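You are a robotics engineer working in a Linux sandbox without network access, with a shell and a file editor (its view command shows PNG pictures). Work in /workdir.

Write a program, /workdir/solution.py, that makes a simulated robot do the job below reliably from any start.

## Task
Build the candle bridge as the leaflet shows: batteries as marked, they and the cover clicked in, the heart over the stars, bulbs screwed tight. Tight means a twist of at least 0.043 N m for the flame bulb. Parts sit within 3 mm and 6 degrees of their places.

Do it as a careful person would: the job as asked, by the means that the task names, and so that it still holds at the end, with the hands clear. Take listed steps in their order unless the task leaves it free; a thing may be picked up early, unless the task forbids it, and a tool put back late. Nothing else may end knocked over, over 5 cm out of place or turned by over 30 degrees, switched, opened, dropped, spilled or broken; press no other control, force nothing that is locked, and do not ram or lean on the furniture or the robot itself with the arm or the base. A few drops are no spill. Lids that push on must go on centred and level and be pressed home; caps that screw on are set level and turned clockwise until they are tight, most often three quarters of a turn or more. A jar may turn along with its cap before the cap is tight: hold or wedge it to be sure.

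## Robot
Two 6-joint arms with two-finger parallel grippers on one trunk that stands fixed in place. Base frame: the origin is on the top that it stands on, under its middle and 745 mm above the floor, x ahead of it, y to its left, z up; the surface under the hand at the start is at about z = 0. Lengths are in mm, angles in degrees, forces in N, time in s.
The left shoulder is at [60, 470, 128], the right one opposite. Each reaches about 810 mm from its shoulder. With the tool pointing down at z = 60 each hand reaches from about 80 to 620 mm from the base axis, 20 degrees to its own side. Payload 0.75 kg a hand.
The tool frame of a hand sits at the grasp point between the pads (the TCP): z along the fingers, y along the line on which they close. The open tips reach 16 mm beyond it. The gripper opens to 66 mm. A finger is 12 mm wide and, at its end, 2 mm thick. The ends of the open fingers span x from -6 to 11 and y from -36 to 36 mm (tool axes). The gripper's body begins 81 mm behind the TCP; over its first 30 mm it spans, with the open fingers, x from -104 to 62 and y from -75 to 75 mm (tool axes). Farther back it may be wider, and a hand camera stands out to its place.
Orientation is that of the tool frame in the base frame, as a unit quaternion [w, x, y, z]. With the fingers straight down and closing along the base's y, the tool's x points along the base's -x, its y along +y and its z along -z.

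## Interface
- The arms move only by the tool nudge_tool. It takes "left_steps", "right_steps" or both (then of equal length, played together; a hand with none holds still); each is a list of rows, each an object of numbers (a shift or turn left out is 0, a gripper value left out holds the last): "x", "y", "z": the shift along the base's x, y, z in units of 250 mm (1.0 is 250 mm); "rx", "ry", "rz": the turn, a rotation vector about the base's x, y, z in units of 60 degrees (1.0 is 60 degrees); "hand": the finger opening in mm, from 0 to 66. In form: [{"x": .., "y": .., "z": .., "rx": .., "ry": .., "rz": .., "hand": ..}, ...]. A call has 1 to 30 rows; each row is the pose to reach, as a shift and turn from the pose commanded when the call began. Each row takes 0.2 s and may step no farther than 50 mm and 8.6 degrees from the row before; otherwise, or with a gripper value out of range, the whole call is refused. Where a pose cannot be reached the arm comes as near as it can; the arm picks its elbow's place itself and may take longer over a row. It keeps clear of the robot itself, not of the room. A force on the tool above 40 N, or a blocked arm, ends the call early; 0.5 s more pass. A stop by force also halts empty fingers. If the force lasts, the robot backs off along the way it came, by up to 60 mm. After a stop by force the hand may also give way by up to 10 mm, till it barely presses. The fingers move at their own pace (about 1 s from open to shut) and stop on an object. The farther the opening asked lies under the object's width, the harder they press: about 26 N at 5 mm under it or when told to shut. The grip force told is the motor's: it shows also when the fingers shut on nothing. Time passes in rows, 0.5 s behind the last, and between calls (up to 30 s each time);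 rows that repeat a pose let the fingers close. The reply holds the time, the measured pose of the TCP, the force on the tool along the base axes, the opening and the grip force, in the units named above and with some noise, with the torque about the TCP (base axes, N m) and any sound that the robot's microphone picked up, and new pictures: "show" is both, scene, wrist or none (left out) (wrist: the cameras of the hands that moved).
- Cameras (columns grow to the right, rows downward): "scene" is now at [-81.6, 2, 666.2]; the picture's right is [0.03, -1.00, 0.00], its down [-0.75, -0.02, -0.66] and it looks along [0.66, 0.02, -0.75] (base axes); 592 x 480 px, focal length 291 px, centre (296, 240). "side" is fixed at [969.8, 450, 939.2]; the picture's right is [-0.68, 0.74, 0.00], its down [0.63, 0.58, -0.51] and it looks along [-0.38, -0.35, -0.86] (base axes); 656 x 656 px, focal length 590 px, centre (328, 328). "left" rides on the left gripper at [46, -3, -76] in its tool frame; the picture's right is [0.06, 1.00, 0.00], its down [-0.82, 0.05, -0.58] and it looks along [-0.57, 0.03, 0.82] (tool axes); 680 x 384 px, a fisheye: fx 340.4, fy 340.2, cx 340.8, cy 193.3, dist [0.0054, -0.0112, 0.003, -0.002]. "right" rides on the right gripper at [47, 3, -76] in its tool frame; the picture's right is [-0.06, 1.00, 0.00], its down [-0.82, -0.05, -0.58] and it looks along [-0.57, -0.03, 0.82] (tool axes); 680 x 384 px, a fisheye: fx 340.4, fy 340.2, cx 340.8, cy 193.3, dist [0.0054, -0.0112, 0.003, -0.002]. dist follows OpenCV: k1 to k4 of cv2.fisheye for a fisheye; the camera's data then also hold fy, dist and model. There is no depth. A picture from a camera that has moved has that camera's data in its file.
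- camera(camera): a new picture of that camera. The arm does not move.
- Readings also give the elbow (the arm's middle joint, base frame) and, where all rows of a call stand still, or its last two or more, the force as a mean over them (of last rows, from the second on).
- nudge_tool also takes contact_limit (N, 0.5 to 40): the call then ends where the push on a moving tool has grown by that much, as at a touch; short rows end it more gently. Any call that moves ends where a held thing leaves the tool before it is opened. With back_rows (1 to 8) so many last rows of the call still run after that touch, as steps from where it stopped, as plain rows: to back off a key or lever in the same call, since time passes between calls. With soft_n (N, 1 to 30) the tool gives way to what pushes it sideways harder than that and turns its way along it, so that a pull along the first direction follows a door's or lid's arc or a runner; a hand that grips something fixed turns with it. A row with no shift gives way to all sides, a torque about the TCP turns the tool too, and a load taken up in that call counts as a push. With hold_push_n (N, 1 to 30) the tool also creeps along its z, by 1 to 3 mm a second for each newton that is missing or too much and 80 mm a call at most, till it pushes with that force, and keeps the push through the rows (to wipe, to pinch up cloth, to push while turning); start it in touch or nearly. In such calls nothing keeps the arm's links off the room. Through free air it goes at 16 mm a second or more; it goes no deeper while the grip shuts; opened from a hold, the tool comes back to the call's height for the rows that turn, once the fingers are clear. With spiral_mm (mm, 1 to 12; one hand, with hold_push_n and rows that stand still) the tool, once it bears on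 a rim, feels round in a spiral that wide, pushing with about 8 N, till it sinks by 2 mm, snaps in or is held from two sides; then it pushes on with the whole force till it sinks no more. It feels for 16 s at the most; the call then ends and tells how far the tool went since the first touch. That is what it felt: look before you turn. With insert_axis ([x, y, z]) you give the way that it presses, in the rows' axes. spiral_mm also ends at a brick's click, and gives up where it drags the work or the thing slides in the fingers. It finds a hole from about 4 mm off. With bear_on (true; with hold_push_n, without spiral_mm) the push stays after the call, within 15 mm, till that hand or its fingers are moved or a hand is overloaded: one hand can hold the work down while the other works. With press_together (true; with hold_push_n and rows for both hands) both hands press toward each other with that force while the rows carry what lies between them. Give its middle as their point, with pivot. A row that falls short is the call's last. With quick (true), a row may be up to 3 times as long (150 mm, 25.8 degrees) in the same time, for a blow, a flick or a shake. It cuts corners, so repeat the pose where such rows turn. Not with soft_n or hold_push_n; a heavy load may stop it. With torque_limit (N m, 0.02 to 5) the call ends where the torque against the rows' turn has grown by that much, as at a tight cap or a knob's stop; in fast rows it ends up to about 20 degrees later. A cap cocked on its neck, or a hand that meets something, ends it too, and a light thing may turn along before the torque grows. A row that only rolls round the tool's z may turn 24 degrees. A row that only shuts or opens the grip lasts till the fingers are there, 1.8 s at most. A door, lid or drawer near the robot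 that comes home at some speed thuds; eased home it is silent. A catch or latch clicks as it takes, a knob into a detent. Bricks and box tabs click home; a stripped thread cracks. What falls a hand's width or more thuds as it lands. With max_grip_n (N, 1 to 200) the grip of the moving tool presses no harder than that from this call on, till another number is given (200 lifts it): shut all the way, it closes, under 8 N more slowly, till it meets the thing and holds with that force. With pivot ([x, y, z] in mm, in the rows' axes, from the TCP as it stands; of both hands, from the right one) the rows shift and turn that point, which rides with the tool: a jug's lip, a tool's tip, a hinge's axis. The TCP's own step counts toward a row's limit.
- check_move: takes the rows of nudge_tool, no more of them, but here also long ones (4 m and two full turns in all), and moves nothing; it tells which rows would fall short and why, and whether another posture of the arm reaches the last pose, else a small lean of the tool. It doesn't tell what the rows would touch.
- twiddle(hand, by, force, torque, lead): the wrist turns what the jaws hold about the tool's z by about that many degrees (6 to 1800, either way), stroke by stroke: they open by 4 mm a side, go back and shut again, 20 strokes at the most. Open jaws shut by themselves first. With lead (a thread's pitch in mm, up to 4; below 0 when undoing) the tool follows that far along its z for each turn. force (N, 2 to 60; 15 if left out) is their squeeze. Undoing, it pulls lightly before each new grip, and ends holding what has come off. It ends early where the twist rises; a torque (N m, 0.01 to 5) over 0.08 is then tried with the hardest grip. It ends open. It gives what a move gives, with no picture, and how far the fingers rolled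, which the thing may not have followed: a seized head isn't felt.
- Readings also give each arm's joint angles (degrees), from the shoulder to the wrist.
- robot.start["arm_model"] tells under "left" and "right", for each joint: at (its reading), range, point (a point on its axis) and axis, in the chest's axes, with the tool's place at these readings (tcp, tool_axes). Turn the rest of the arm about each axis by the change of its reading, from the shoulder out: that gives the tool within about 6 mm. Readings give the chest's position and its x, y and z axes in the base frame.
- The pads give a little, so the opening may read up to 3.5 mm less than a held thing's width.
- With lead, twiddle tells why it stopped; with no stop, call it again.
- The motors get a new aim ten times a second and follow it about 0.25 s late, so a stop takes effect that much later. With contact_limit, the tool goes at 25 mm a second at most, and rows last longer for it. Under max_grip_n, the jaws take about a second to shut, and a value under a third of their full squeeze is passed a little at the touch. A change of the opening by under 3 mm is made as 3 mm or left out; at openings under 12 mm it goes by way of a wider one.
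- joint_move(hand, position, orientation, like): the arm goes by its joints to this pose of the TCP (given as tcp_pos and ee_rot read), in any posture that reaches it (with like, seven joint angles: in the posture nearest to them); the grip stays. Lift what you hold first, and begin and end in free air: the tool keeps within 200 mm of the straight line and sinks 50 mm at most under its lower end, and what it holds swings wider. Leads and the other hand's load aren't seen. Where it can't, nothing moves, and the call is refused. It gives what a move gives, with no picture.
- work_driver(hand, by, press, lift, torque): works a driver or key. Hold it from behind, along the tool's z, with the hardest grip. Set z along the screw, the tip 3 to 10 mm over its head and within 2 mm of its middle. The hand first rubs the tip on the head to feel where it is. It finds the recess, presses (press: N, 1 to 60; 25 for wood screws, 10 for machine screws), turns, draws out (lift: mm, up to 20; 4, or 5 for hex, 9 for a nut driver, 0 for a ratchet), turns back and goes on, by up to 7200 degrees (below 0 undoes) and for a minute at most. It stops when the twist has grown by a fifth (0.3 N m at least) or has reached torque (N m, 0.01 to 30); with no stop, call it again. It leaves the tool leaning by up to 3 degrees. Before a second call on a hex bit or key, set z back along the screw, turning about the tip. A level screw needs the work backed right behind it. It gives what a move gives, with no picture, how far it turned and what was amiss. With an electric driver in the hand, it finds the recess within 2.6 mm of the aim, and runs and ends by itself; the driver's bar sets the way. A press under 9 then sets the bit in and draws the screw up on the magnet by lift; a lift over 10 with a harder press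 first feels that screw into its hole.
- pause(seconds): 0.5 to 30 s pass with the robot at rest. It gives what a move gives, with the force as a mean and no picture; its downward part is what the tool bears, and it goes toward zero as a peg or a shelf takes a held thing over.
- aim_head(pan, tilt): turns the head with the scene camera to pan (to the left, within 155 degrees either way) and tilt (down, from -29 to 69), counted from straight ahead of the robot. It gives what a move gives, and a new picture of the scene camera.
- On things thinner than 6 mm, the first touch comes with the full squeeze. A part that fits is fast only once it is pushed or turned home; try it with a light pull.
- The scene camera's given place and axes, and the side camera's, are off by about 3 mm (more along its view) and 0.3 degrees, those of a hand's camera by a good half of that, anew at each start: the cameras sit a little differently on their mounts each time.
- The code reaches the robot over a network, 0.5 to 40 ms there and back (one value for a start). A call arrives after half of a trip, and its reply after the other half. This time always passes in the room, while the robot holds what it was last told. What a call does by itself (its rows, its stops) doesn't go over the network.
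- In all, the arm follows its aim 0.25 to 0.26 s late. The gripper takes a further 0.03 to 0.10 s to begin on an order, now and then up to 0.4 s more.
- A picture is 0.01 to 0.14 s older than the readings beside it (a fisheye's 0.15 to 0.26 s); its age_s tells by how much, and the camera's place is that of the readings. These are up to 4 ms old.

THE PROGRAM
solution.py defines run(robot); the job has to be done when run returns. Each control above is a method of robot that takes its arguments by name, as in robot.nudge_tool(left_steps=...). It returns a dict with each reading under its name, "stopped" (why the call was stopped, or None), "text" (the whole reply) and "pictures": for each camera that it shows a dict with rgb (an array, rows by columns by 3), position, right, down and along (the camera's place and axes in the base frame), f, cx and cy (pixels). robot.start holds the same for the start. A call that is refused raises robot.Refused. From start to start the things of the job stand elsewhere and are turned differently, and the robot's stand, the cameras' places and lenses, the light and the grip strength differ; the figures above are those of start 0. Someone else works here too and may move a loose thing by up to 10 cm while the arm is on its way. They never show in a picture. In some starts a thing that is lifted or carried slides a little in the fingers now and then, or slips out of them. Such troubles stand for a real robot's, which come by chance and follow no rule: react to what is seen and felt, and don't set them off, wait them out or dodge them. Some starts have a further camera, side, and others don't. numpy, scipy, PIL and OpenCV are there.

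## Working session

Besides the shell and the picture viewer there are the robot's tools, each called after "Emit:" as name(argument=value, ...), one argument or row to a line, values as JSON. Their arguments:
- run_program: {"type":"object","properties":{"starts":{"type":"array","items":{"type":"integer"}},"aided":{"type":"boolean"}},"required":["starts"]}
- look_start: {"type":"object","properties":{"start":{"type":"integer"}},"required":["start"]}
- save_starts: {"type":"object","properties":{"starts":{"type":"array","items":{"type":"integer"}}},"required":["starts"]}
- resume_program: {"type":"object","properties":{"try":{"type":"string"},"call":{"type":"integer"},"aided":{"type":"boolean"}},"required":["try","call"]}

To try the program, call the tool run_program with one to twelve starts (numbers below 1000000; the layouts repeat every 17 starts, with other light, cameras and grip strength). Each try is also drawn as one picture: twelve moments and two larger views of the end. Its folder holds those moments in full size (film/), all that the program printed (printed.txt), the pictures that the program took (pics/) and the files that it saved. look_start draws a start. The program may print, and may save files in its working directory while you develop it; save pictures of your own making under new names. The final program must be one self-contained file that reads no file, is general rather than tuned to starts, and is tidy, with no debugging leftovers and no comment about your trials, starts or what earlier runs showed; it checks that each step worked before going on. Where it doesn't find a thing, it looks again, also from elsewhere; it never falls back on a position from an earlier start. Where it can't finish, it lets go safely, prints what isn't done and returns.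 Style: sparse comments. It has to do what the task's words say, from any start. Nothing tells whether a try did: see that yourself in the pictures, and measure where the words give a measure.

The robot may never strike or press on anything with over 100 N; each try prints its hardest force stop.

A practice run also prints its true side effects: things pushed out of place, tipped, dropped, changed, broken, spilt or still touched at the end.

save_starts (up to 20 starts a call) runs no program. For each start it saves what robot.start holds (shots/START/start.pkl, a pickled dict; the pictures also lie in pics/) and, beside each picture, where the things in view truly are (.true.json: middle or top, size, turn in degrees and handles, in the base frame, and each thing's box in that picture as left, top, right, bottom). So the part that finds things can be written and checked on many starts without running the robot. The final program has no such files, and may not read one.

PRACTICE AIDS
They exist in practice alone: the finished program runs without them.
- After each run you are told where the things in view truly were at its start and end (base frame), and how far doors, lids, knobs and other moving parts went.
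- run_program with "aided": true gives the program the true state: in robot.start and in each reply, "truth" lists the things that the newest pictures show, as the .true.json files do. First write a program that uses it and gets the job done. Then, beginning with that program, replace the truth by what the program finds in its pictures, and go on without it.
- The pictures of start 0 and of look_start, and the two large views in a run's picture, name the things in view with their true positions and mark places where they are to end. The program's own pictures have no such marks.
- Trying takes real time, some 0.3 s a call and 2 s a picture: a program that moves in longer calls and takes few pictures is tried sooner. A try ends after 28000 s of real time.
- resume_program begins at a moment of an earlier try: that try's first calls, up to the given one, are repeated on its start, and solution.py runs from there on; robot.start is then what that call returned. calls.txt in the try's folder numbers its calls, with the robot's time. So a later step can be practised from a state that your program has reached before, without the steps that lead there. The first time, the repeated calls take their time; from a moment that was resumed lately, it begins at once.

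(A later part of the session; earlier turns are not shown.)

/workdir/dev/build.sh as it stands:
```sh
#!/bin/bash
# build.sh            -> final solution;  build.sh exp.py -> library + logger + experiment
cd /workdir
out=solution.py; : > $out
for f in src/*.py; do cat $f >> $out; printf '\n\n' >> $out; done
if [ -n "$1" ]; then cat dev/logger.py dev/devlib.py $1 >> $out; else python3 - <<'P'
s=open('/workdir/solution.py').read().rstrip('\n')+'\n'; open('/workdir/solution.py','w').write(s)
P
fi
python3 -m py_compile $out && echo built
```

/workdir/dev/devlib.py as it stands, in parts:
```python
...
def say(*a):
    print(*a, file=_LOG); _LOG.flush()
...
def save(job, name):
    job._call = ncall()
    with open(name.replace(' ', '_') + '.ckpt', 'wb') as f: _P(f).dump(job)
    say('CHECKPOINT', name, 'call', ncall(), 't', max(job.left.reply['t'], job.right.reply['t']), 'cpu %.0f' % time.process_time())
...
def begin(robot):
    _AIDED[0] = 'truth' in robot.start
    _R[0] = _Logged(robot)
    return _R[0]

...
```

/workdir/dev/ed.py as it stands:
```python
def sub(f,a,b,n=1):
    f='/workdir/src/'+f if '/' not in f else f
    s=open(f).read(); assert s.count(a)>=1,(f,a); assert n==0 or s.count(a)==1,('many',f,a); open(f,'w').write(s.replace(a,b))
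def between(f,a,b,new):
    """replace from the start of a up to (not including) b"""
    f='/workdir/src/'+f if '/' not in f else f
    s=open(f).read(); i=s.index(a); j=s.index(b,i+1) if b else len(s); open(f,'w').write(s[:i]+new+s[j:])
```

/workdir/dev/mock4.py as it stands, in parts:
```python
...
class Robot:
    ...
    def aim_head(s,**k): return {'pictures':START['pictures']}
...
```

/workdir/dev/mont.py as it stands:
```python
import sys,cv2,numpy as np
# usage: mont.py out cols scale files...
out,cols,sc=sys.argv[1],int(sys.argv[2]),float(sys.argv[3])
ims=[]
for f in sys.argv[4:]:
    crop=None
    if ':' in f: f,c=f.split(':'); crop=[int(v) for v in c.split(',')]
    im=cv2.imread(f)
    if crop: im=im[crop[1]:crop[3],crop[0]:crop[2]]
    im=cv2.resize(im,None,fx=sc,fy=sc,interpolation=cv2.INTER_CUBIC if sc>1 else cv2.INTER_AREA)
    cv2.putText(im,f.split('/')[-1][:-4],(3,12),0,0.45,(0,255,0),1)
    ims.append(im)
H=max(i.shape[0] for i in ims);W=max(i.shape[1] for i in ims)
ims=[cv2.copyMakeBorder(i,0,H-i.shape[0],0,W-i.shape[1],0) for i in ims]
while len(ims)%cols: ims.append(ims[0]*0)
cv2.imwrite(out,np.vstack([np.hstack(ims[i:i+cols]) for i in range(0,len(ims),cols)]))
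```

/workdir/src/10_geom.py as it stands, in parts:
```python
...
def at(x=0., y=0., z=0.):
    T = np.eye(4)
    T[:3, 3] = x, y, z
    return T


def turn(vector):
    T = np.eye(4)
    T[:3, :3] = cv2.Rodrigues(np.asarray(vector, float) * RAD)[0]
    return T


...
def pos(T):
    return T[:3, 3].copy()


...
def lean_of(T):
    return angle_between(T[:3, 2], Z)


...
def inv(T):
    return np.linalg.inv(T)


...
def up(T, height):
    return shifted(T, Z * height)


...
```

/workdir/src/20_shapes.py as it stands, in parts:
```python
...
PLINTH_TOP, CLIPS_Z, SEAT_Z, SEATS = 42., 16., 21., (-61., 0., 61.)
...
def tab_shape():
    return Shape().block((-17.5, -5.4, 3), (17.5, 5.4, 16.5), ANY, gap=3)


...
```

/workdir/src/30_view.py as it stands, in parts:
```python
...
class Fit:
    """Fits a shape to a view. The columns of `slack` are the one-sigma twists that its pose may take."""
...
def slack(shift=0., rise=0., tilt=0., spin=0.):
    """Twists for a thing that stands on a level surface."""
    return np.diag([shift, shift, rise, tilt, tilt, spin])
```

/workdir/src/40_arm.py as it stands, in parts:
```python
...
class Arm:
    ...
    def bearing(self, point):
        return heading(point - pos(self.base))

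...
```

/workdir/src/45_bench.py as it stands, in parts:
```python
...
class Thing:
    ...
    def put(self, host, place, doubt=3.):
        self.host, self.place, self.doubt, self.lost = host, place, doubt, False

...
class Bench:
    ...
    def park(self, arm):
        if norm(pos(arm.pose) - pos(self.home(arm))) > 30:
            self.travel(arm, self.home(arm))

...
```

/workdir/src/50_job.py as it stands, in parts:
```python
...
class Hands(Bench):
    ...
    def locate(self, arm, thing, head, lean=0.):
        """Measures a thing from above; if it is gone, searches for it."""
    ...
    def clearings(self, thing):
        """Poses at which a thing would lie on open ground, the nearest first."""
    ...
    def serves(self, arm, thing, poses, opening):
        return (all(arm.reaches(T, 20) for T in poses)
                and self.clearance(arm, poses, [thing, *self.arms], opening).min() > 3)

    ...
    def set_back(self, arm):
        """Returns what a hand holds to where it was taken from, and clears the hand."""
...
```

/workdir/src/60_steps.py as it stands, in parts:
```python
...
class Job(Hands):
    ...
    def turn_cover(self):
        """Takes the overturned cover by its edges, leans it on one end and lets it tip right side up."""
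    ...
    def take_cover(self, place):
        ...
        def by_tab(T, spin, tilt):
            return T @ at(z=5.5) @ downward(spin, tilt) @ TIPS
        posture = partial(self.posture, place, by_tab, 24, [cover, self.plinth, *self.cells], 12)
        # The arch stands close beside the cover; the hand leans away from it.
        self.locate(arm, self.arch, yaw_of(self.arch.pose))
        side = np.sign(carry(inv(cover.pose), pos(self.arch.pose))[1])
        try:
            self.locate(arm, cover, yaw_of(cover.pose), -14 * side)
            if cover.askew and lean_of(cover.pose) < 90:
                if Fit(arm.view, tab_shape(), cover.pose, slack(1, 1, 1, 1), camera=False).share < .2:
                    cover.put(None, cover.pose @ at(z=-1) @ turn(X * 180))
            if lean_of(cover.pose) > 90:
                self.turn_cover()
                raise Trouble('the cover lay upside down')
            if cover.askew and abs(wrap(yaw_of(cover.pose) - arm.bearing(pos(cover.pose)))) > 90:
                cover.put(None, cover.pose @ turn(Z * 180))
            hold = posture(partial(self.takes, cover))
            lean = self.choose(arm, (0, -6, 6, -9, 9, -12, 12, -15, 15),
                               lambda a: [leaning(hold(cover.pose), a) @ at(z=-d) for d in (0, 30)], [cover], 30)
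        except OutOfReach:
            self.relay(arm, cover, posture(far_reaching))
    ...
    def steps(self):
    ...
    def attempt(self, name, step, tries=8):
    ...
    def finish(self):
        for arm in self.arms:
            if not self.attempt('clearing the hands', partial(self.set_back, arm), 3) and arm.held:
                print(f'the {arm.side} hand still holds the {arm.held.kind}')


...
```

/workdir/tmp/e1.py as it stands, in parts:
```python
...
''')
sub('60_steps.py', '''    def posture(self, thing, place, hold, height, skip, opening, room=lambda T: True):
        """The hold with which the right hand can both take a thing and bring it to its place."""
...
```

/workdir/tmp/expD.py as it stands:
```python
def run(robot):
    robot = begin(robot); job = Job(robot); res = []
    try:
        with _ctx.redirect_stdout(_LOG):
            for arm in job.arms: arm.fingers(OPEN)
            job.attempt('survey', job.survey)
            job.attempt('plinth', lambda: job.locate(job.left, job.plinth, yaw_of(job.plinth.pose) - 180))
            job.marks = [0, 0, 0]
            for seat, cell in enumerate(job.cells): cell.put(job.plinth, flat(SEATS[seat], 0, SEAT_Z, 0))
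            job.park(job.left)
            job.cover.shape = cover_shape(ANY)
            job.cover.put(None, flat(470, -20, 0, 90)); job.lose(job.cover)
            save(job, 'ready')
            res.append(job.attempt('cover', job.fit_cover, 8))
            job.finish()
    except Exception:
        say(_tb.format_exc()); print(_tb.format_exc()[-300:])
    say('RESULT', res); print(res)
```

View /workdir/runs/043_start95/film.png

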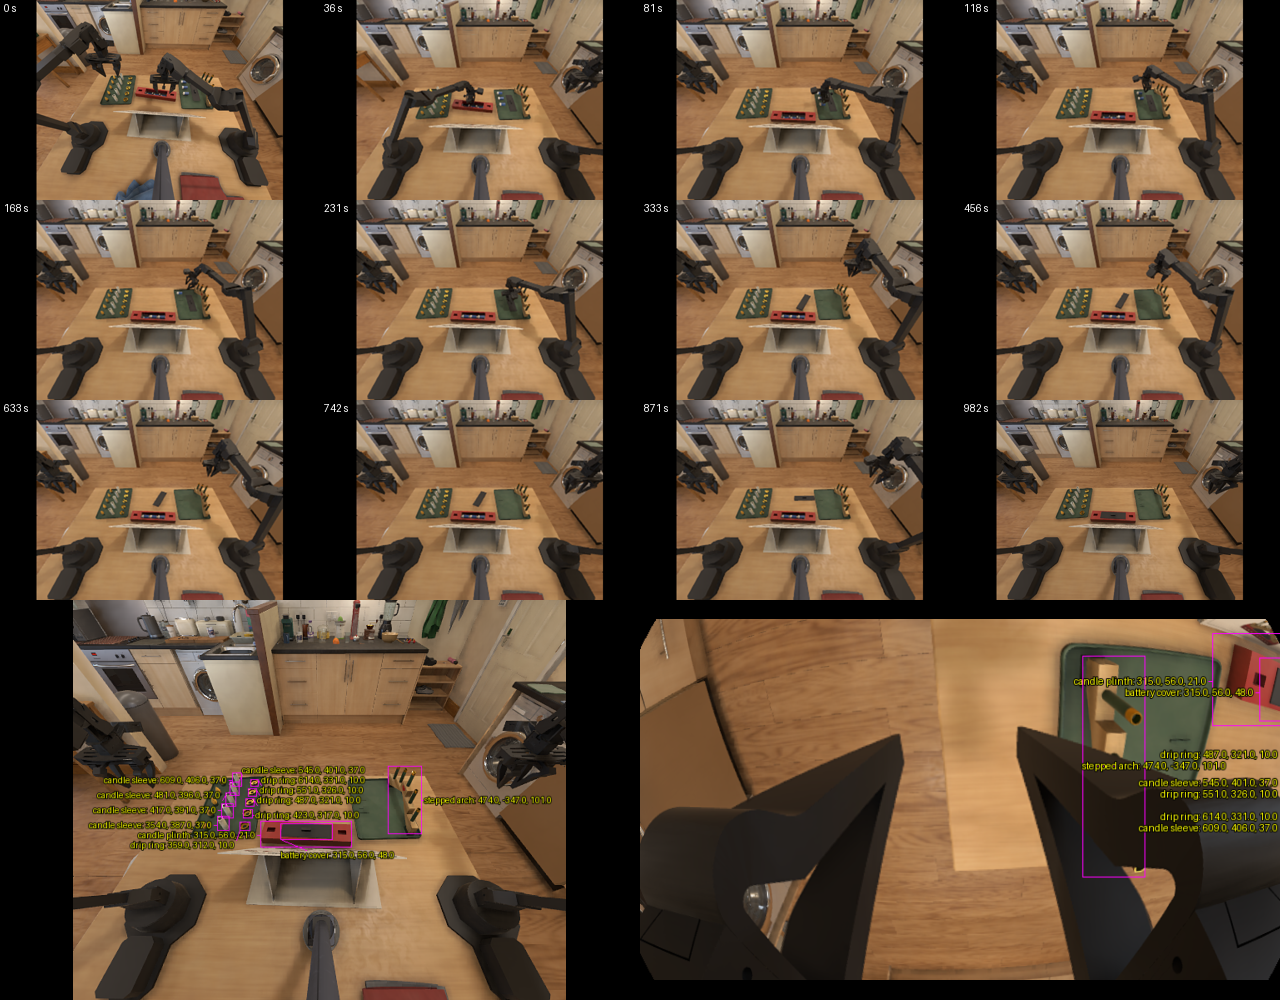

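```bash
cd /workdir; cat > tmp/e.py <<'E'
import sys; sys.path.insert(0,'dev')
from ed import sub
sub('60_steps.py', """            if cover.askew and lean_of(cover.pose) < 90:
                if Fit(arm.view, tab_shape(), cover.pose, slack(1, 1, 1, 1), camera=False).share < .2:
                    cover.put(None, cover.pose @ at(z=-1) @ turn(X * 180))
            if lean_of""", """            if cover.askew and lean_of(cover.pose) < 90:
                if Fit(arm.view, tab_shape(), cover.pose, slack(1, 1, 1, 1), camera=False).share < .2:
                    cover.put(None, cover.pose @ at(z=-1) @ turn(X * 180), 6.)
                    self.locate(arm, cover, arm.bearing(pos(cover.pose)))
            if lean_of""")
E
python3 tmp/e.py; for d in runs/03[1-9]_* runs/04[01]_*; do p=$(cat $d/printed.txt | tr '\n' '|' | cut -c1-170); echo "$(basename $d): $p"; done | grep -v "^[0-9_a-z]*: the candle bridge is built|$" | cut -c1-200 | tail -90
```

```text
031_start34: battery 1: a marking is hidden|DONE 1417|
031_start35: plinth: the plinth is not where it was|battery 1: a marking is hidden|sleeve 4: the sleeve stood proud|sleeve 4: the sleeve stood proud|tightening bulb 2: the bulb is not
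031_start36: cover: the cover is not where it was|DONE 1432|
031_start37: DONE 1437|
031_start39: battery 2: the battery slipped out|arch: the arch slipped out|arch: the arch is not where it was|arch: the arch is not where it was|arch: the arch is not where it was|arc
031_start41: plinth: the plinth is not where it was|battery 1: a marking is hidden|DONE 1457|
031_start44: DONE 1370|
031_start45: DONE 1532|
031_start47: battery 1: the battery slipped out|battery 1: missed the battery|DONE 1417|
031_start48: DONE 1422|
031_start49: DONE 1375|
031_start50: battery 1: a marking is hidden|tightening bulb 2: the bulb is not in its socket|DONE 1379|
032_start1: 5 ok; []|
032_start10: 4 ok; ['battery 2(2, 0.8) LOST']|
032_start11: 3 ok; ['battery 3(2, 0.8) LOST', 'cover(3, 0.9) LOST']|
032_start12: 5 ok; []|
032_start13: 5 ok; []|
032_start2: 4 ok; ['cover(2, 0.5) LOST']|
032_start3: 5 ok; []|
032_start4: clearing the hands: the right arm was stopped on its way|clearing the hands: the right arm was stopped on its way|2 ok; ['battery 1(2, 0.8) LOST', 'cover(2, 0.8) LOST', '
032_start5: 5 ok; []|
032_start6: 4 ok; ['battery 2(2, 0.5) LOST']|
032_start8: 4 ok; ['arch(2, 0.2) LOST']|
032_start9: 2 ok; ['battery 2(2, 0.2) LOST', 'battery 3(3, 0.9) LOST', 'cover(2, 0.2) LOST']|
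033_start1: 7 ok; ['battery 3(2, 0.8) LOST', 'ring 5(2, 0.55) LOST', 'ring 3(2, 0.75) LOST', 'sleeve 3(2, 0.95) LOST']|
033_start10: 7 ok; ['cover(3, 0.2) LOST', 'ring 1(2, 0.55) LOST', 'bulb 3(2, 0.75) LOST']|
033_start11: 4 ok; ['battery 1(2, 0.6) LOST', 'battery 3(2, 0.6) LOST', 'ring 1(2, 0.75) LOST', 'bulb 5(2, 0.55) LOST', 'bulb 1(2, 0.55) LOST']|
033_start12: clearing the hands: no clear way for the left arm|clearing the hands: no clear way for the left arm|clearing the hands: no clear way for the left arm|clearing the hands: 
033_start13: 6 ok; ['ring 1(2, 0.75) LOST', 'ring 3(2, 0.75) LOST', 'bulb 5(2, 0.95) LOST', 'bulb 1(2, 0.75) LOST']|
033_start2: 10 ok; ['battery 3(2, 0.8) LOST', 'ring 1(4, 0.9) LOST']|
033_start3: 10 ok; ['ring 1(2, 0.75) LOST', 'bulb 3(2, 0.75) LOST']|
033_start4: 7 ok; ['cover(4, 0.9) LOST', 'ring 3(2, 0.75) LOST', 'bulb 1(2, 0.55) LOST']|
033_start5: 7 ok; ['battery 1(2, 0.6) LOST', 'sleeve 1(2, 0.95) LOST', 'bulb 5(2, 0.15) LOST']|
033_start6: 1], cv2.INTER_LINEAR, borderMode=cv2.BORDER_REPLICATE)|           ~~~~~~~~~^^^^^^^^^^^^^^^^^^^^^^^^^^^^^^^^^^^^^^^^^^^^^^^^^^^^^^^^^^^^^^^^^^^^^^^^^^^^^^^^^^|cv2.error: O
033_start8: 8 ok; ['ring 1(2, 0.95) LOST', 'ring 3(4, 0.9) LOST', 'sleeve 1(2, 0.95) LOST', 'sleeve 3(2, 0.95) LOST', 'bulb 1(2, 0.95) LOST']|
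033_start9: 8 ok; ['ring 3(2, 0.95) LOST']|
034_start51: DONE 1369|
034_start52: DONE 1398|
034_start53: cover: the cover slipped out|DONE 1472|
034_start54: DONE 1361|
034_start55: DONE 1434|
034_start56: tightening bulb 3: the bulb is not in its socket|tightening bulb 3: the bulb is not in its socket|tightening bulb 3: the bulb is not in its socket|tightening bulb 3: the 
034_start57: battery 3: the battery slipped out|battery 3: the battery lies where no hand gets at it|battery 3: no clear way for the right arm|battery 3: the battery lies where no han
034_start58: DONE 1424|
034_start59: cover: missed the cover|cover: the cover did not click in|DONE 1541|
034_start60: DONE 1406|
034_start61: DONE 1368|
034_start62: plinth: the plinth is not where it was|battery 1: the battery slipped out|DONE 1446|
035_start56: 
036_start56: 
037_start56: 
038_start63: 2 ok; []|
038_start64: 4 ok; []|
038_start65: 1 ok; ['battery 1(2, 0.3) LOST', 'tightening bulb 2 LOST']|
038_start66: 3 ok; []|
038_start67: 2 ok; ['battery 3(2, 0.7) LOST']|
038_start68: 3 ok; []|
038_start69: 1 ok; ['battery 3(2, 0.36) LOST']|
038_start70: 2 ok; ['cover(3, 0.5) LOST']|
038_start71: 1 ok; ['battery 3(2, 0.7) LOST']|
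038_start72: 4 ok; []|
038_start73: 2 ok; ['cover(3, 0.3) LOST']|
038_start74: 4 ok; []|
039_start75: 1 ok; ['battery 3(2, 0.8) LOST']|
039_start76: 4 ok; []|
039_start77: 4 ok; []|
039_start78: 2 ok; ['battery 3(2, 0.8) LOST']|
039_start79: 3 ok; []|
039_start80: 2 ok; ['battery 2(2, 0.8) LOST']|
039_start81: 4 ok; []|
039_start82: 2 ok; ['cover(3, 0.3) LOST']|
039_start83: 1 ok; ['battery 3(2, 0.8) LOST']|
039_start84: 4 ok; []|
039_start85: 3 ok; []|
039_start86: 4 ok; []|
040_start82: [502.1, -262.4, 76.5] [15.3, 8.5, 12.7] [304.4, 517.4, 301.7]|scene [-86.3 -39.2 675.3]|candle plinth [332.0, 51.0, 21.0] 89.0 0|stepped arch [463.0, -336.0, 100.0] 176.0
041_start89: tightening bulb 3: the bulb came out of its socket|the candle bridge is built|
041_start90: cover: the cover did not click in|the candle bridge is built|
041_start93: plinth: the plinth is not where it was|the candle bridge is built|
041_start95: cover: the cover slipped out|cover: missed the cover|cover: missed the cover|cover: missed the cover|cover: missed the cover|cover: missed the cover|cover: missed the cov
```

```bash
cd /workdir; python3 dev/mont.py tmp/m.png 2 0.55 runs/043_start95/fit024.jpg runs/043_start95/fit027.jpg runs/043_start95/fit044.jpg runs/043_start95/fit045.jpg; sed -n 200,218p src/20_shapes.py
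```

```text
    """Origin in its middle, x toward the white plus end."""
    s = Shape().turned((0, 0, 0), X, [(-23.5, 13), (10, 13)], BLUE, gap=2., solid=False)
    s.turned((0, 0, 0), X, [(12, 13), (22, 13)], LIGHT, gap=2., solid=False)
    s.foot((-24.5, 0, 0), 12.5, X, BLUE).foot((11, 0, 0), 13, -X, BLUE).foot((22.8, 0, 0), 12.5, -X, LIGHT)
    return s.turned((0, 0, 0), X, [(-24.5, 13), (22.8, 13)], None)


def tab_shape():
    return Shape().block((-17.5, -5.4, 3), (17.5, 5.4, 16.5), ANY, gap=3)


def cover_shape(kind=GREY):
    """Origin under the middle of its plate."""
    s = Shape().outline(rectangle(0, 190, 60, 2.8), Z, kind, kind, gap=3).box((-95, -30, -4), (95, 30, 3))
    return s.outline(rectangle(0, 186, 57, -3.8), -Z, kind, kind, gap=3).add(tab_shape())


def post_shape():
    s = Shape().turned((0, 0, 0), Z, [(0, 6.5), (POST_TALL, 6.5)], None)
```

View /workdir/tmp/m.png

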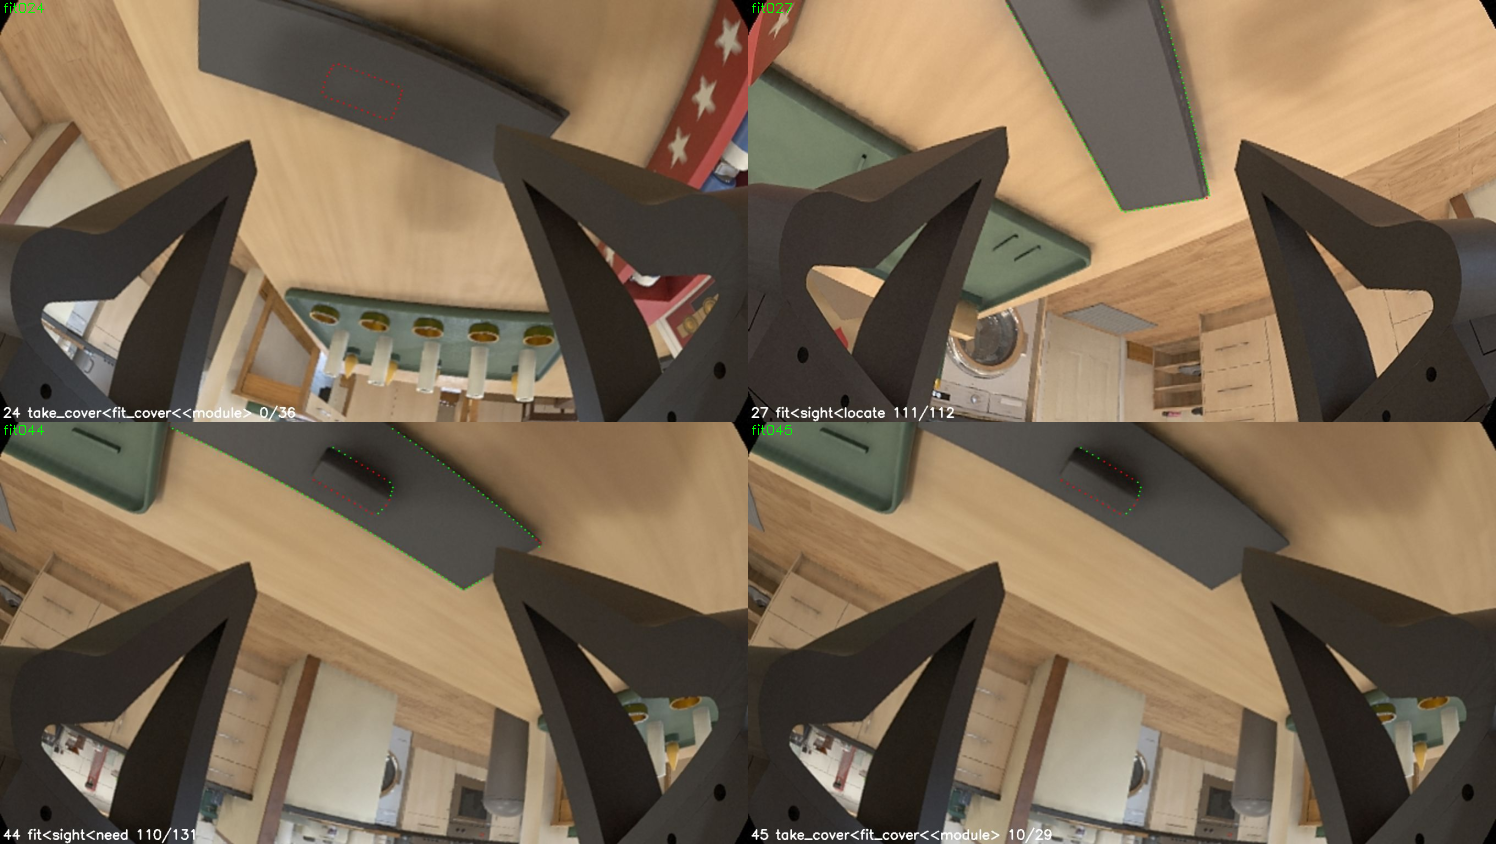

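```bash
cd /workdir; sed -i 's/camera=False).share < .2:/camera=False).share < .15:/' src/60_steps.py
cat > tmp/expE.py <<'E'
def run(robot):
    rng = np.random.default_rng(int(robot.start['pictures']['left']['rgb'].sum()) % 100000)
    robot = begin(robot); job = Job(robot); res = []
    def take():
        if job.cover.host is None: job.take_cover(at(z=PLINTH_TOP))
    def tell(tag):
        r = robot.aim_head(pan=0., tilt=48.); say('TRUTH', tag, [(t['centre'], t['yaw'], t['tilt']) for t in r.get('truth', []) if 'cover' in t['name']])
    try:
        with _ctx.redirect_stdout(_LOG):
            for name, step in job.steps():
                if name == 'markings': break
                say('STEP', name); job.attempt(name, step)
            job.park(job.left); job.attempt('take', take)
            arm, cover = job.right, job.cover
            spots = [s for s in job.clearings(cover) if job.serves(arm, cover, [up(s @ inv(arm.grip), z) for z in (0, 30)], 30)]
            cover.origin = spots[rng.integers(len(spots))]; job.set_back(arm); cover.askew = True
            tell('laid'); save(job, 'laid')
            def false_flip():
                if lean_of(cover.pose) < 90:
                    job.locate(arm, cover, arm.bearing(pos(cover.pose)))
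                    cover.put(None, cover.pose @ at(z=-1) @ turn(X * 180), 6.)
                job.locate(arm, cover, arm.bearing(pos(cover.pose)))
                job.turn_cover()
            res.append(job.attempt('false flip', false_flip, 3)); tell('flipped'); save(job, 'flipped')
            say('STEP cover')
            res.append(job.attempt('cover', job.fit_cover, 7))
            job.finish()
    except Exception:
        say(_tb.format_exc()); print(_tb.format_exc()[-300:])
    say('RESULT', res); print(res)
E
dev/build.sh tmp/expE.py
```

```text
built
```

Emit:
run_program(
  starts=[1,2,4,9],
  aided=true,
)

```text
start 1: the program ran to its end; ended at 88 s after 54 calls; force stops 0; side effects: bridge cover is still touched; picture: runs/044_start1/film.png
truly, at the start (base frame, mm): candle plinth middle [429.0, 76.0, 21.0], turned 103.0 degrees; stepped arch middle [487.0, -345.0, 101.0], turned -178.0 degrees; drip ring middle [598.0, 320.0, 10.0], turned 90.0 degrees; candle sleeve middle [598.0, 395.0, 37.0], turned 90.0 degrees; drip ring middle [534.0, 320.0, 10.0], turned 90.0 degrees; candle sleeve middle [534.0, 395.0, 37.0], turned 90.0 degrees; drip ring middle [470.0, 320.0, 10.0], turned 90.0 degrees; candle sleeve middle [470.0, 395.0, 37.0], turned 90.0 degrees; drip ring middle [406.0, 320.0, 10.0], turned 90.0 degrees; candle sleeve middle [406.0, 395.0, 37.0], turned 90.0 degrees; drip ring middle [342.0, 320.0, 10.0], turned 90.0 degrees; candle sleeve middle [342.0, 395.0, 37.0], turned 90.0 degrees; blue battery middle [597.0, -180.0, 17.0], turned 92.0 degrees; blue battery middle [527.0, -183.0, 17.0], turned 92.0 degrees; blue battery middle [457.0, -186.0, 17.0], turned 92.0 degrees; battery cover middle [484.0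, -268.0, 15.0], turned -178.0 degrees
truly, at the end (base frame, mm): candle plinth middle [326.0, 54.0, 21.0], turned 89.0 degrees; stepped arch middle [487.0, -345.0, 101.0], turned -178.0 degrees; drip ring middle [598.0, 320.0, 10.0], turned 90.0 degrees; candle sleeve middle [598.0, 395.0, 37.0], turned 90.0 degrees; drip ring middle [534.0, 320.0, 10.0], turned 90.0 degrees; candle sleeve middle [534.0, 395.0, 37.0], turned 90.0 degrees; drip ring middle [470.0, 320.0, 10.0], turned 90.0 degrees; candle sleeve middle [470.0, 395.0, 37.0], turned 90.0 degrees; drip ring middle [406.0, 320.0, 10.0], turned 90.0 degrees; candle sleeve middle [406.0, 395.0, 37.0], turned 90.0 degrees; drip ring middle [342.0, 320.0, 10.0], turned 90.0 degrees; candle sleeve middle [342.0, 395.0, 37.0], turned 90.0 degrees; blue battery middle [597.0, -180.0, 17.0], turned 92.0 degrees; blue battery middle [527.0, -183.0, 17.0], turned 92.0 degrees; blue battery middle [457.0, -186.0, 17.0], turned 92.0 degrees; battery cover middle [458.0, -166.0, 113.0], turned -177.0 degrees
t_back(arm); cover.askew = True
                         ~~~~~~~~~~~~^^^^^^^^^^^^
  File "numpy/random/_generator.pyx", line 677, in numpy.random._generator.Generator.integers
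  File "numpy/random/_bounded_integers.pyx", line 1334, in numpy.random._bounded_integers._rand_int64
ValueError: high <= 0

[]

start 2: the program ran to its end; ended at 673 s after 321 calls; force stops 0; side effects: none; picture: runs/044_start2/film.png
truly, at the start (base frame, mm): candle plinth middle [479.0, 62.0, 21.0], turned 93.0 degrees; stepped arch middle [478.0, -337.0, 101.0], turned -180.0 degrees; drip ring middle [598.0, 320.0, 10.0], turned 90.0 degrees; candle sleeve middle [598.0, 395.0, 37.0], turned 90.0 degrees; drip ring middle [534.0, 320.0, 10.0], turned 90.0 degrees; candle sleeve middle [534.0, 395.0, 37.0], turned 90.0 degrees; drip ring middle [470.0, 320.0, 10.0], turned 90.0 degrees; candle sleeve middle [470.0, 395.0, 37.0], turned 90.0 degrees; drip ring middle [406.0, 320.0, 10.0], turned 90.0 degrees; candle sleeve middle [406.0, 395.0, 37.0], turned 90.0 degrees; drip ring middle [342.0, 320.0, 10.0], turned 90.0 degrees; candle sleeve middle [342.0, 395.0, 37.0], turned 90.0 degrees; blue battery middle [594.0, -177.0, 17.0], turned 90.0 degrees; blue battery middle [524.0, -177.0, 17.0], turned 90.0 degrees; blue battery middle [454.0, -177.0, 17.0], turned 90.0 degrees; battery cover middle [478.0, -260.0, 15.0], turned -180.0 degrees
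truly, at the end (base frame, mm): candle plinth middle [326.0, 49.0, 21.0], turned 89.0 degrees; stepped arch middle [478.0, -337.0, 101.0], turned -180.0 degrees; drip ring middle [598.0, 320.0, 10.0], turned 90.0 degrees; candle sleeve middle [598.0, 395.0, 37.0], turned 90.0 degrees; drip ring middle [534.0, 320.0, 10.0], turned 90.0 degrees; candle sleeve middle [534.0, 395.0, 37.0], turned 90.0 degrees; drip ring middle [470.0, 320.0, 10.0], turned 90.0 degrees; candle sleeve middle [470.0, 395.0, 37.0], turned 90.0 degrees; drip ring middle [406.0, 320.0, 10.0], turned 90.0 degrees; candle sleeve middle [406.0, 395.0, 37.0], turned 90.0 degrees; drip ring middle [342.0, 320.0, 10.0], turned 90.0 degrees; candle sleeve middle [342.0, 395.0, 37.0], turned 90.0 degrees; blue battery middle [594.0, -177.0, 17.0], turned 90.0 degrees; blue battery middle [524.0, -177.0, 17.0], turned 90.0 degrees; blue battery middle [454.0, -177.0, 17.0], turned 90.0 degrees; battery cover middle [326.0, 49.0, 48.0], turned -91.0 degrees
[True, True]

start 4: the program ran to its end; ended at 445 s after 205 calls; force stops 0; side effects: none; picture: runs/044_start4/film.png
truly, at the start (base frame, mm): candle plinth middle [507.0, 51.0, 21.0], turned 110.0 degrees; stepped arch middle [483.0, -353.0, 101.0], turned -177.0 degrees; drip ring middle [601.0, 304.0, 10.0], turned 89.0 degrees; candle sleeve middle [602.0, 379.0, 37.0], turned 89.0 degrees; drip ring middle [537.0, 305.0, 10.0], turned 89.0 degrees; candle sleeve middle [538.0, 380.0, 37.0], turned 89.0 degrees; drip ring middle [473.0, 307.0, 10.0], turned 89.0 degrees; candle sleeve middle [474.0, 382.0, 37.0], turned 89.0 degrees; drip ring middle [409.0, 308.0, 10.0], turned 89.0 degrees; candle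 sleeve middle [410.0, 383.0, 37.0], turned 89.0 degrees; drip ring middle [345.0, 309.0, 10.0], turned 89.0 degrees; candle sleeve middle [346.0, 384.0, 37.0], turned 89.0 degrees; blue battery middle [591.0, -187.0, 17.0], turned 93.0 degrees; blue battery middle [521.0, -191.0, 17.0], turned 93.0 degrees; blue battery middle [451.0, -194.0, 17.0], turned 93.0 degrees; battery cover middle [479.0, -276.0, 15.0], turned -177.0 degrees
truly, at the end (base frame, mm): candle plinth middle [329.0, 52.0, 21.0], turned 84.0 degrees; stepped arch middle [483.0, -353.0, 101.0], turned -177.0 degrees; drip ring middle [601.0, 304.0, 10.0], turned 89.0 degrees; candle sleeve middle [602.0, 379.0, 37.0], turned 89.0 degrees; drip ring middle [537.0, 305.0, 10.0], turned 89.0 degrees; candle sleeve middle [538.0, 380.0, 37.0], turned 89.0 degrees; drip ring middle [473.0, 307.0, 10.0], turned 89.0 degrees; candle sleeve middle [474.0, 382.0, 37.0], turned 89.0 degrees; drip ring middle [409.0, 308.0, 10.0], turned 89.0 degrees; candle sleeve middle [410.0, 383.0, 37.0], turned 89.0 degrees; drip ring middle [345.0, 309.0, 10.0], turned 89.0 degrees; candle sleeve middle [346.0, 384.0, 37.0], turned 89.0 degrees; blue battery middle [591.0, -187.0, 17.0], turned 93.0 degrees; blue battery middle [521.0, -191.0, 17.0], turned 93.0 degrees; blue battery middle [451.0, -194.0, 17.0], turned 93.0 degrees; battery cover middle [329.0, 52.0, 48.0], turned -95.0 degrees
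[True, True]

start 9: the program ran to its end; ended at 488 s after 215 calls; force stops 0; side effects: none; picture: runs/044_start9/film.png
truly, at the start (base frame, mm): candle plinth middle [502.0, 78.0, 21.0], turned 85.0 degrees; stepped arch middle [464.0, -334.0, 101.0], turned 178.0 degrees; drip ring middle [602.0, 336.0, 10.0], turned 92.0 degrees; candle sleeve middle [599.0, 411.0, 37.0], turned 92.0 degrees; drip ring middle [538.0, 333.0, 10.0], turned 92.0 degrees; candle sleeve middle [535.0, 408.0, 37.0], turned 92.0 degrees; drip ring middle [474.0, 331.0, 10.0], turned 92.0 degrees; candle sleeve middle [471.0, 406.0, 37.0], turned 92.0 degrees; drip ring middle [410.0, 328.0, 10.0], turned 92.0 degrees; candle sleeve middle [407.0, 403.0, 37.0], turned 92.0 degrees; drip ring middle [346.0, 326.0, 10.0], turned 92.0 degrees; candle sleeve middle [343.0, 401.0, 37.0], turned 92.0 degrees; blue battery middle [586.0, -179.0, 17.0], turned 88.0 degrees; blue battery middle [516.0, -176.0, 17.0], turned 88.0 degrees; blue battery middle [446.0, -173.0, 17.0], turned 88.0 degrees; battery cover middle [467.0, -257.0, 15.0], turned 178.0 degrees
truly, at the end (base frame, mm): 
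[True, False]
```

```bash
cd /workdir; for s in 2 4 9; do echo == $s; grep -E "TRUTH|TROUBLE|^cover|^false|STEP cover|take_cover<fit_cover<<module> [0-9]|choose turn_cover|HEARD|STOPPED|fingers 0" runs/044_start$s/notes.txt | cut -c1-170; done
```

```text
== 2
22 fingers 0 l [510.5  65.3  37.5] F [14.7 -9.9 -1.1] tq 0.00 open 9.6   
51 fingers 0 r [ 474.9 -260.    30.5] F [0.5 0.7 6.4] tq 0.02 open 12.5   
TRUTH laid [([476.0, -53.0, 11.0], 0.0, 0)]
70 choose turn_cover<false_flip {'end': 0, 'tilt': 20, 'lean': 0}
83 fingers 0 r [402.6 -55.   15.5] F [4.9 7.4 0.9] tq -0.06 open 59.4   
TRUTH flipped [([532.0, 67.0, 11.0], 60.0, 180)]
STEP cover
117    fit 33 take_cover<fit_cover<<module> 0/36 wk 0.02 moved [-0.  0. -0. -0. -0.  0.]
119 choose turn_cover<take_cover {'end': 180, 'tilt': 40, 'lean': 8}
135 fingers 0 l [564.  131.4  22.7] F [-2.9  0.9  0.1] tq -0.01 open 60.1   
136 STOPPED stopped in row 6 (left hand): the held thing left the tool; the commanded pose is now the measured one [1.6, -0.6, 1.4]
137 TROUBLE send<follow<glide<go the cover slipped out
cover: the cover slipped out
154    fit 53 take_cover<fit_cover<<module> 0/36 wk 0.02 moved [-0. -0. -0.  0. -0.  0.]
156 choose turn_cover<take_cover {'end': 180, 'tilt': 40, 'lean': 8}
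168 fingers 0 l [563.9 133.1  16.3] F [13.2 -4.8 -0.6] tq 0.02 open 59.4   
183 TROUBLE take_cover<fit_cover<<module> the cover lay upside down
cover: the cover lay upside down
199    fit 73 take_cover<fit_cover<<module> 21/36 wk 0.56 moved [ 0.2  0.1  0.2 -0.   0.2 -0.3]
199 TROUBLE choose<posture<take_cover<fit_cover the right arm finds no posture for it
213 fingers 0 r [539.3  36.5  25.9] F [-4.3 -5.6  5.8] tq -0.08 open 13.9   
cover: the right arm finds no posture for it
236    fit 79 take_cover<fit_cover<<module> 25/36 wk 0.62 moved [ 0.9  0.2  0.6 -0.1  0.1 -0.5]
238 TROUBLE need<grasp<take_cover<fit_cover the cover is not where it was
cover: the cover is not where it was
256    fit 98 take_cover<fit_cover<<module> 16/36 wk 0.36 moved [ 0.5  0.1  0.4 -0.1  0.1  0.2]
266 fingers 0 r [573.9   1.4  24.2] F [3.1 2.4 3.9] tq 0.01 open 10.9   
293 TROUBLE fit_cover<<module> the cover did not click in
cover: the cover did not click in
312 HEARD snap
== 4
18 fingers 0 l [537.5  62.6  36.2] F [-13.6  10.3   1. ] tq 0.04 open 9.7   
45 fingers 0 r [ 479.8 -275.9   30.2] F [-2.1 -0.8  6.1] tq -0.03 open 12.6   
TRUTH laid [([472.0, -87.0, 11.0], 0.0, 0)]
64 choose turn_cover<false_flip {'end': 0, 'tilt': 0, 'lean': 0}
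74 fingers 0 r [413.1 -91.3  15.2] F [2.9 3.1 9. ] tq -0.06 open 59.4   
TRUTH flipped []
STEP cover
104    fit 33 take_cover<fit_cover<<module> 1/36 wk 0.05 moved [ 0.1 -0.1  0.  -0.   0.   0. ]
106 choose turn_cover<take_cover {'end': 180, 'tilt': 40, 'lean': 8}
123 fingers 0 l [529.1  74.2  14.2] F [3.1 1.9 8.1] tq 0.06 open 60.6   
138 TROUBLE take_cover<fit_cover<<module> the cover lay upside down
cover: the cover lay upside down
152    fit 53 take_cover<fit_cover<<module> 24/36 wk 0.24 moved [ 0.1  0.1  0.  -0.1  0.   0.1]
164 fingers 0 r [504.3  18.8  26.9] F [0.2 0.2 1.3] tq -0.06 open 11.3   
196 HEARD snap
== 9
19 fingers 0 l [111.2 207.7 255.6] F [0.9 1.9 0.1] tq -0.07 open 2.9   
39 fingers 0 l [473.2  80.1  36.5] F [-3.4  2.7  2.9] tq -0.01 open 10.1   
56 fingers 0 l [403.9  78.3  36.3] F [-5.   5.  -0.8] tq 0.05 open 9.7   
85 fingers 0 r [ 465.7 -251.4   32.6] F [-4.1 -2.1  0.4] tq -0.06 open 12.2   
TRUTH laid [([406.0, 14.0, 11.0], 90.0, 0)]
103 choose turn_cover<false_flip {'end': 180, 'tilt': 5, 'lean': 0}
114 fingers 0 l [407.7  76.2  17.7] F [-7.4  7.3  4. ] tq -0.05 open 59.0   
TRUTH flipped []
STEP cover
146    fit 40 take_cover<fit_cover<<module> 0/36 wk 0.02 moved [0. 0. 0. 0. 0. 0.]
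150 TROUBLE choose<turn_cover<take_cover<fit_cover the right arm finds no posture for it
150 TROUBLE choose<turn_cover<take_cover<fit_cover the left arm finds no posture for it
150 TROUBLE turn_cover<take_cover<fit_cover<<module> the cover lies where no hand gets at it
cover: the cover lies where no hand gets at it
160 TROUBLE choose<turn_cover<take_cover<fit_cover the right arm finds no posture for it
160 TROUBLE choose<turn_cover<take_cover<fit_cover the left arm finds no posture for it
160 TROUBLE turn_cover<take_cover<fit_cover<<module> the cover lies where no hand gets at it
cover: the cover lies where no hand gets at it
170 TROUBLE choose<turn_cover<take_cover<fit_cover the right arm finds no posture for it
170 TROUBLE choose<turn_cover<take_cover<fit_cover the left arm finds no posture for it
170 TROUBLE turn_cover<take_cover<fit_cover<<module> the cover lies where no hand gets at it
cover: the cover lies where no hand gets at it
181 TROUBLE choose<turn_cover<take_cover<fit_cover the right arm finds no posture for it
181 TROUBLE choose<turn_cover<take_cover<fit_cover the left arm finds no posture for it
181 TROUBLE turn_cover<take_cover<fit_cover<<module> the cover lies where no hand gets at it
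cover: the cover lies where no hand gets at it
191 TROUBLE choose<turn_cover<take_cover<fit_cover the right arm finds no posture for it
191 TROUBLE choose<turn_cover<take_cover<fit_cover the left arm finds no posture for it
191 TROUBLE turn_cover<take_cover<fit_cover<<module> the cover lies where no hand gets at it
cover: the cover lies where no hand gets at it
201 TROUBLE choose<turn_cover<take_cover<fit_cover the right arm finds no posture for it
201 TROUBLE choose<turn_cover<take_cover<fit_cover the left arm finds no posture for it
201 TROUBLE turn_cover<take_cover<fit_cover<<module> the cover lies where no hand gets at it
cover: the cover lies where no hand gets at it
212 TROUBLE choose<turn_cover<take_cover<fit_cover the right arm finds no posture for it
212 TROUBLE choose<turn_cover<take_cover<fit_cover the left arm finds no posture for it
212 TROUBLE turn_cover<take_cover<fit_cover<<module> the cover lies where no hand gets at it
cover: the cover lies where no hand gets at it
```

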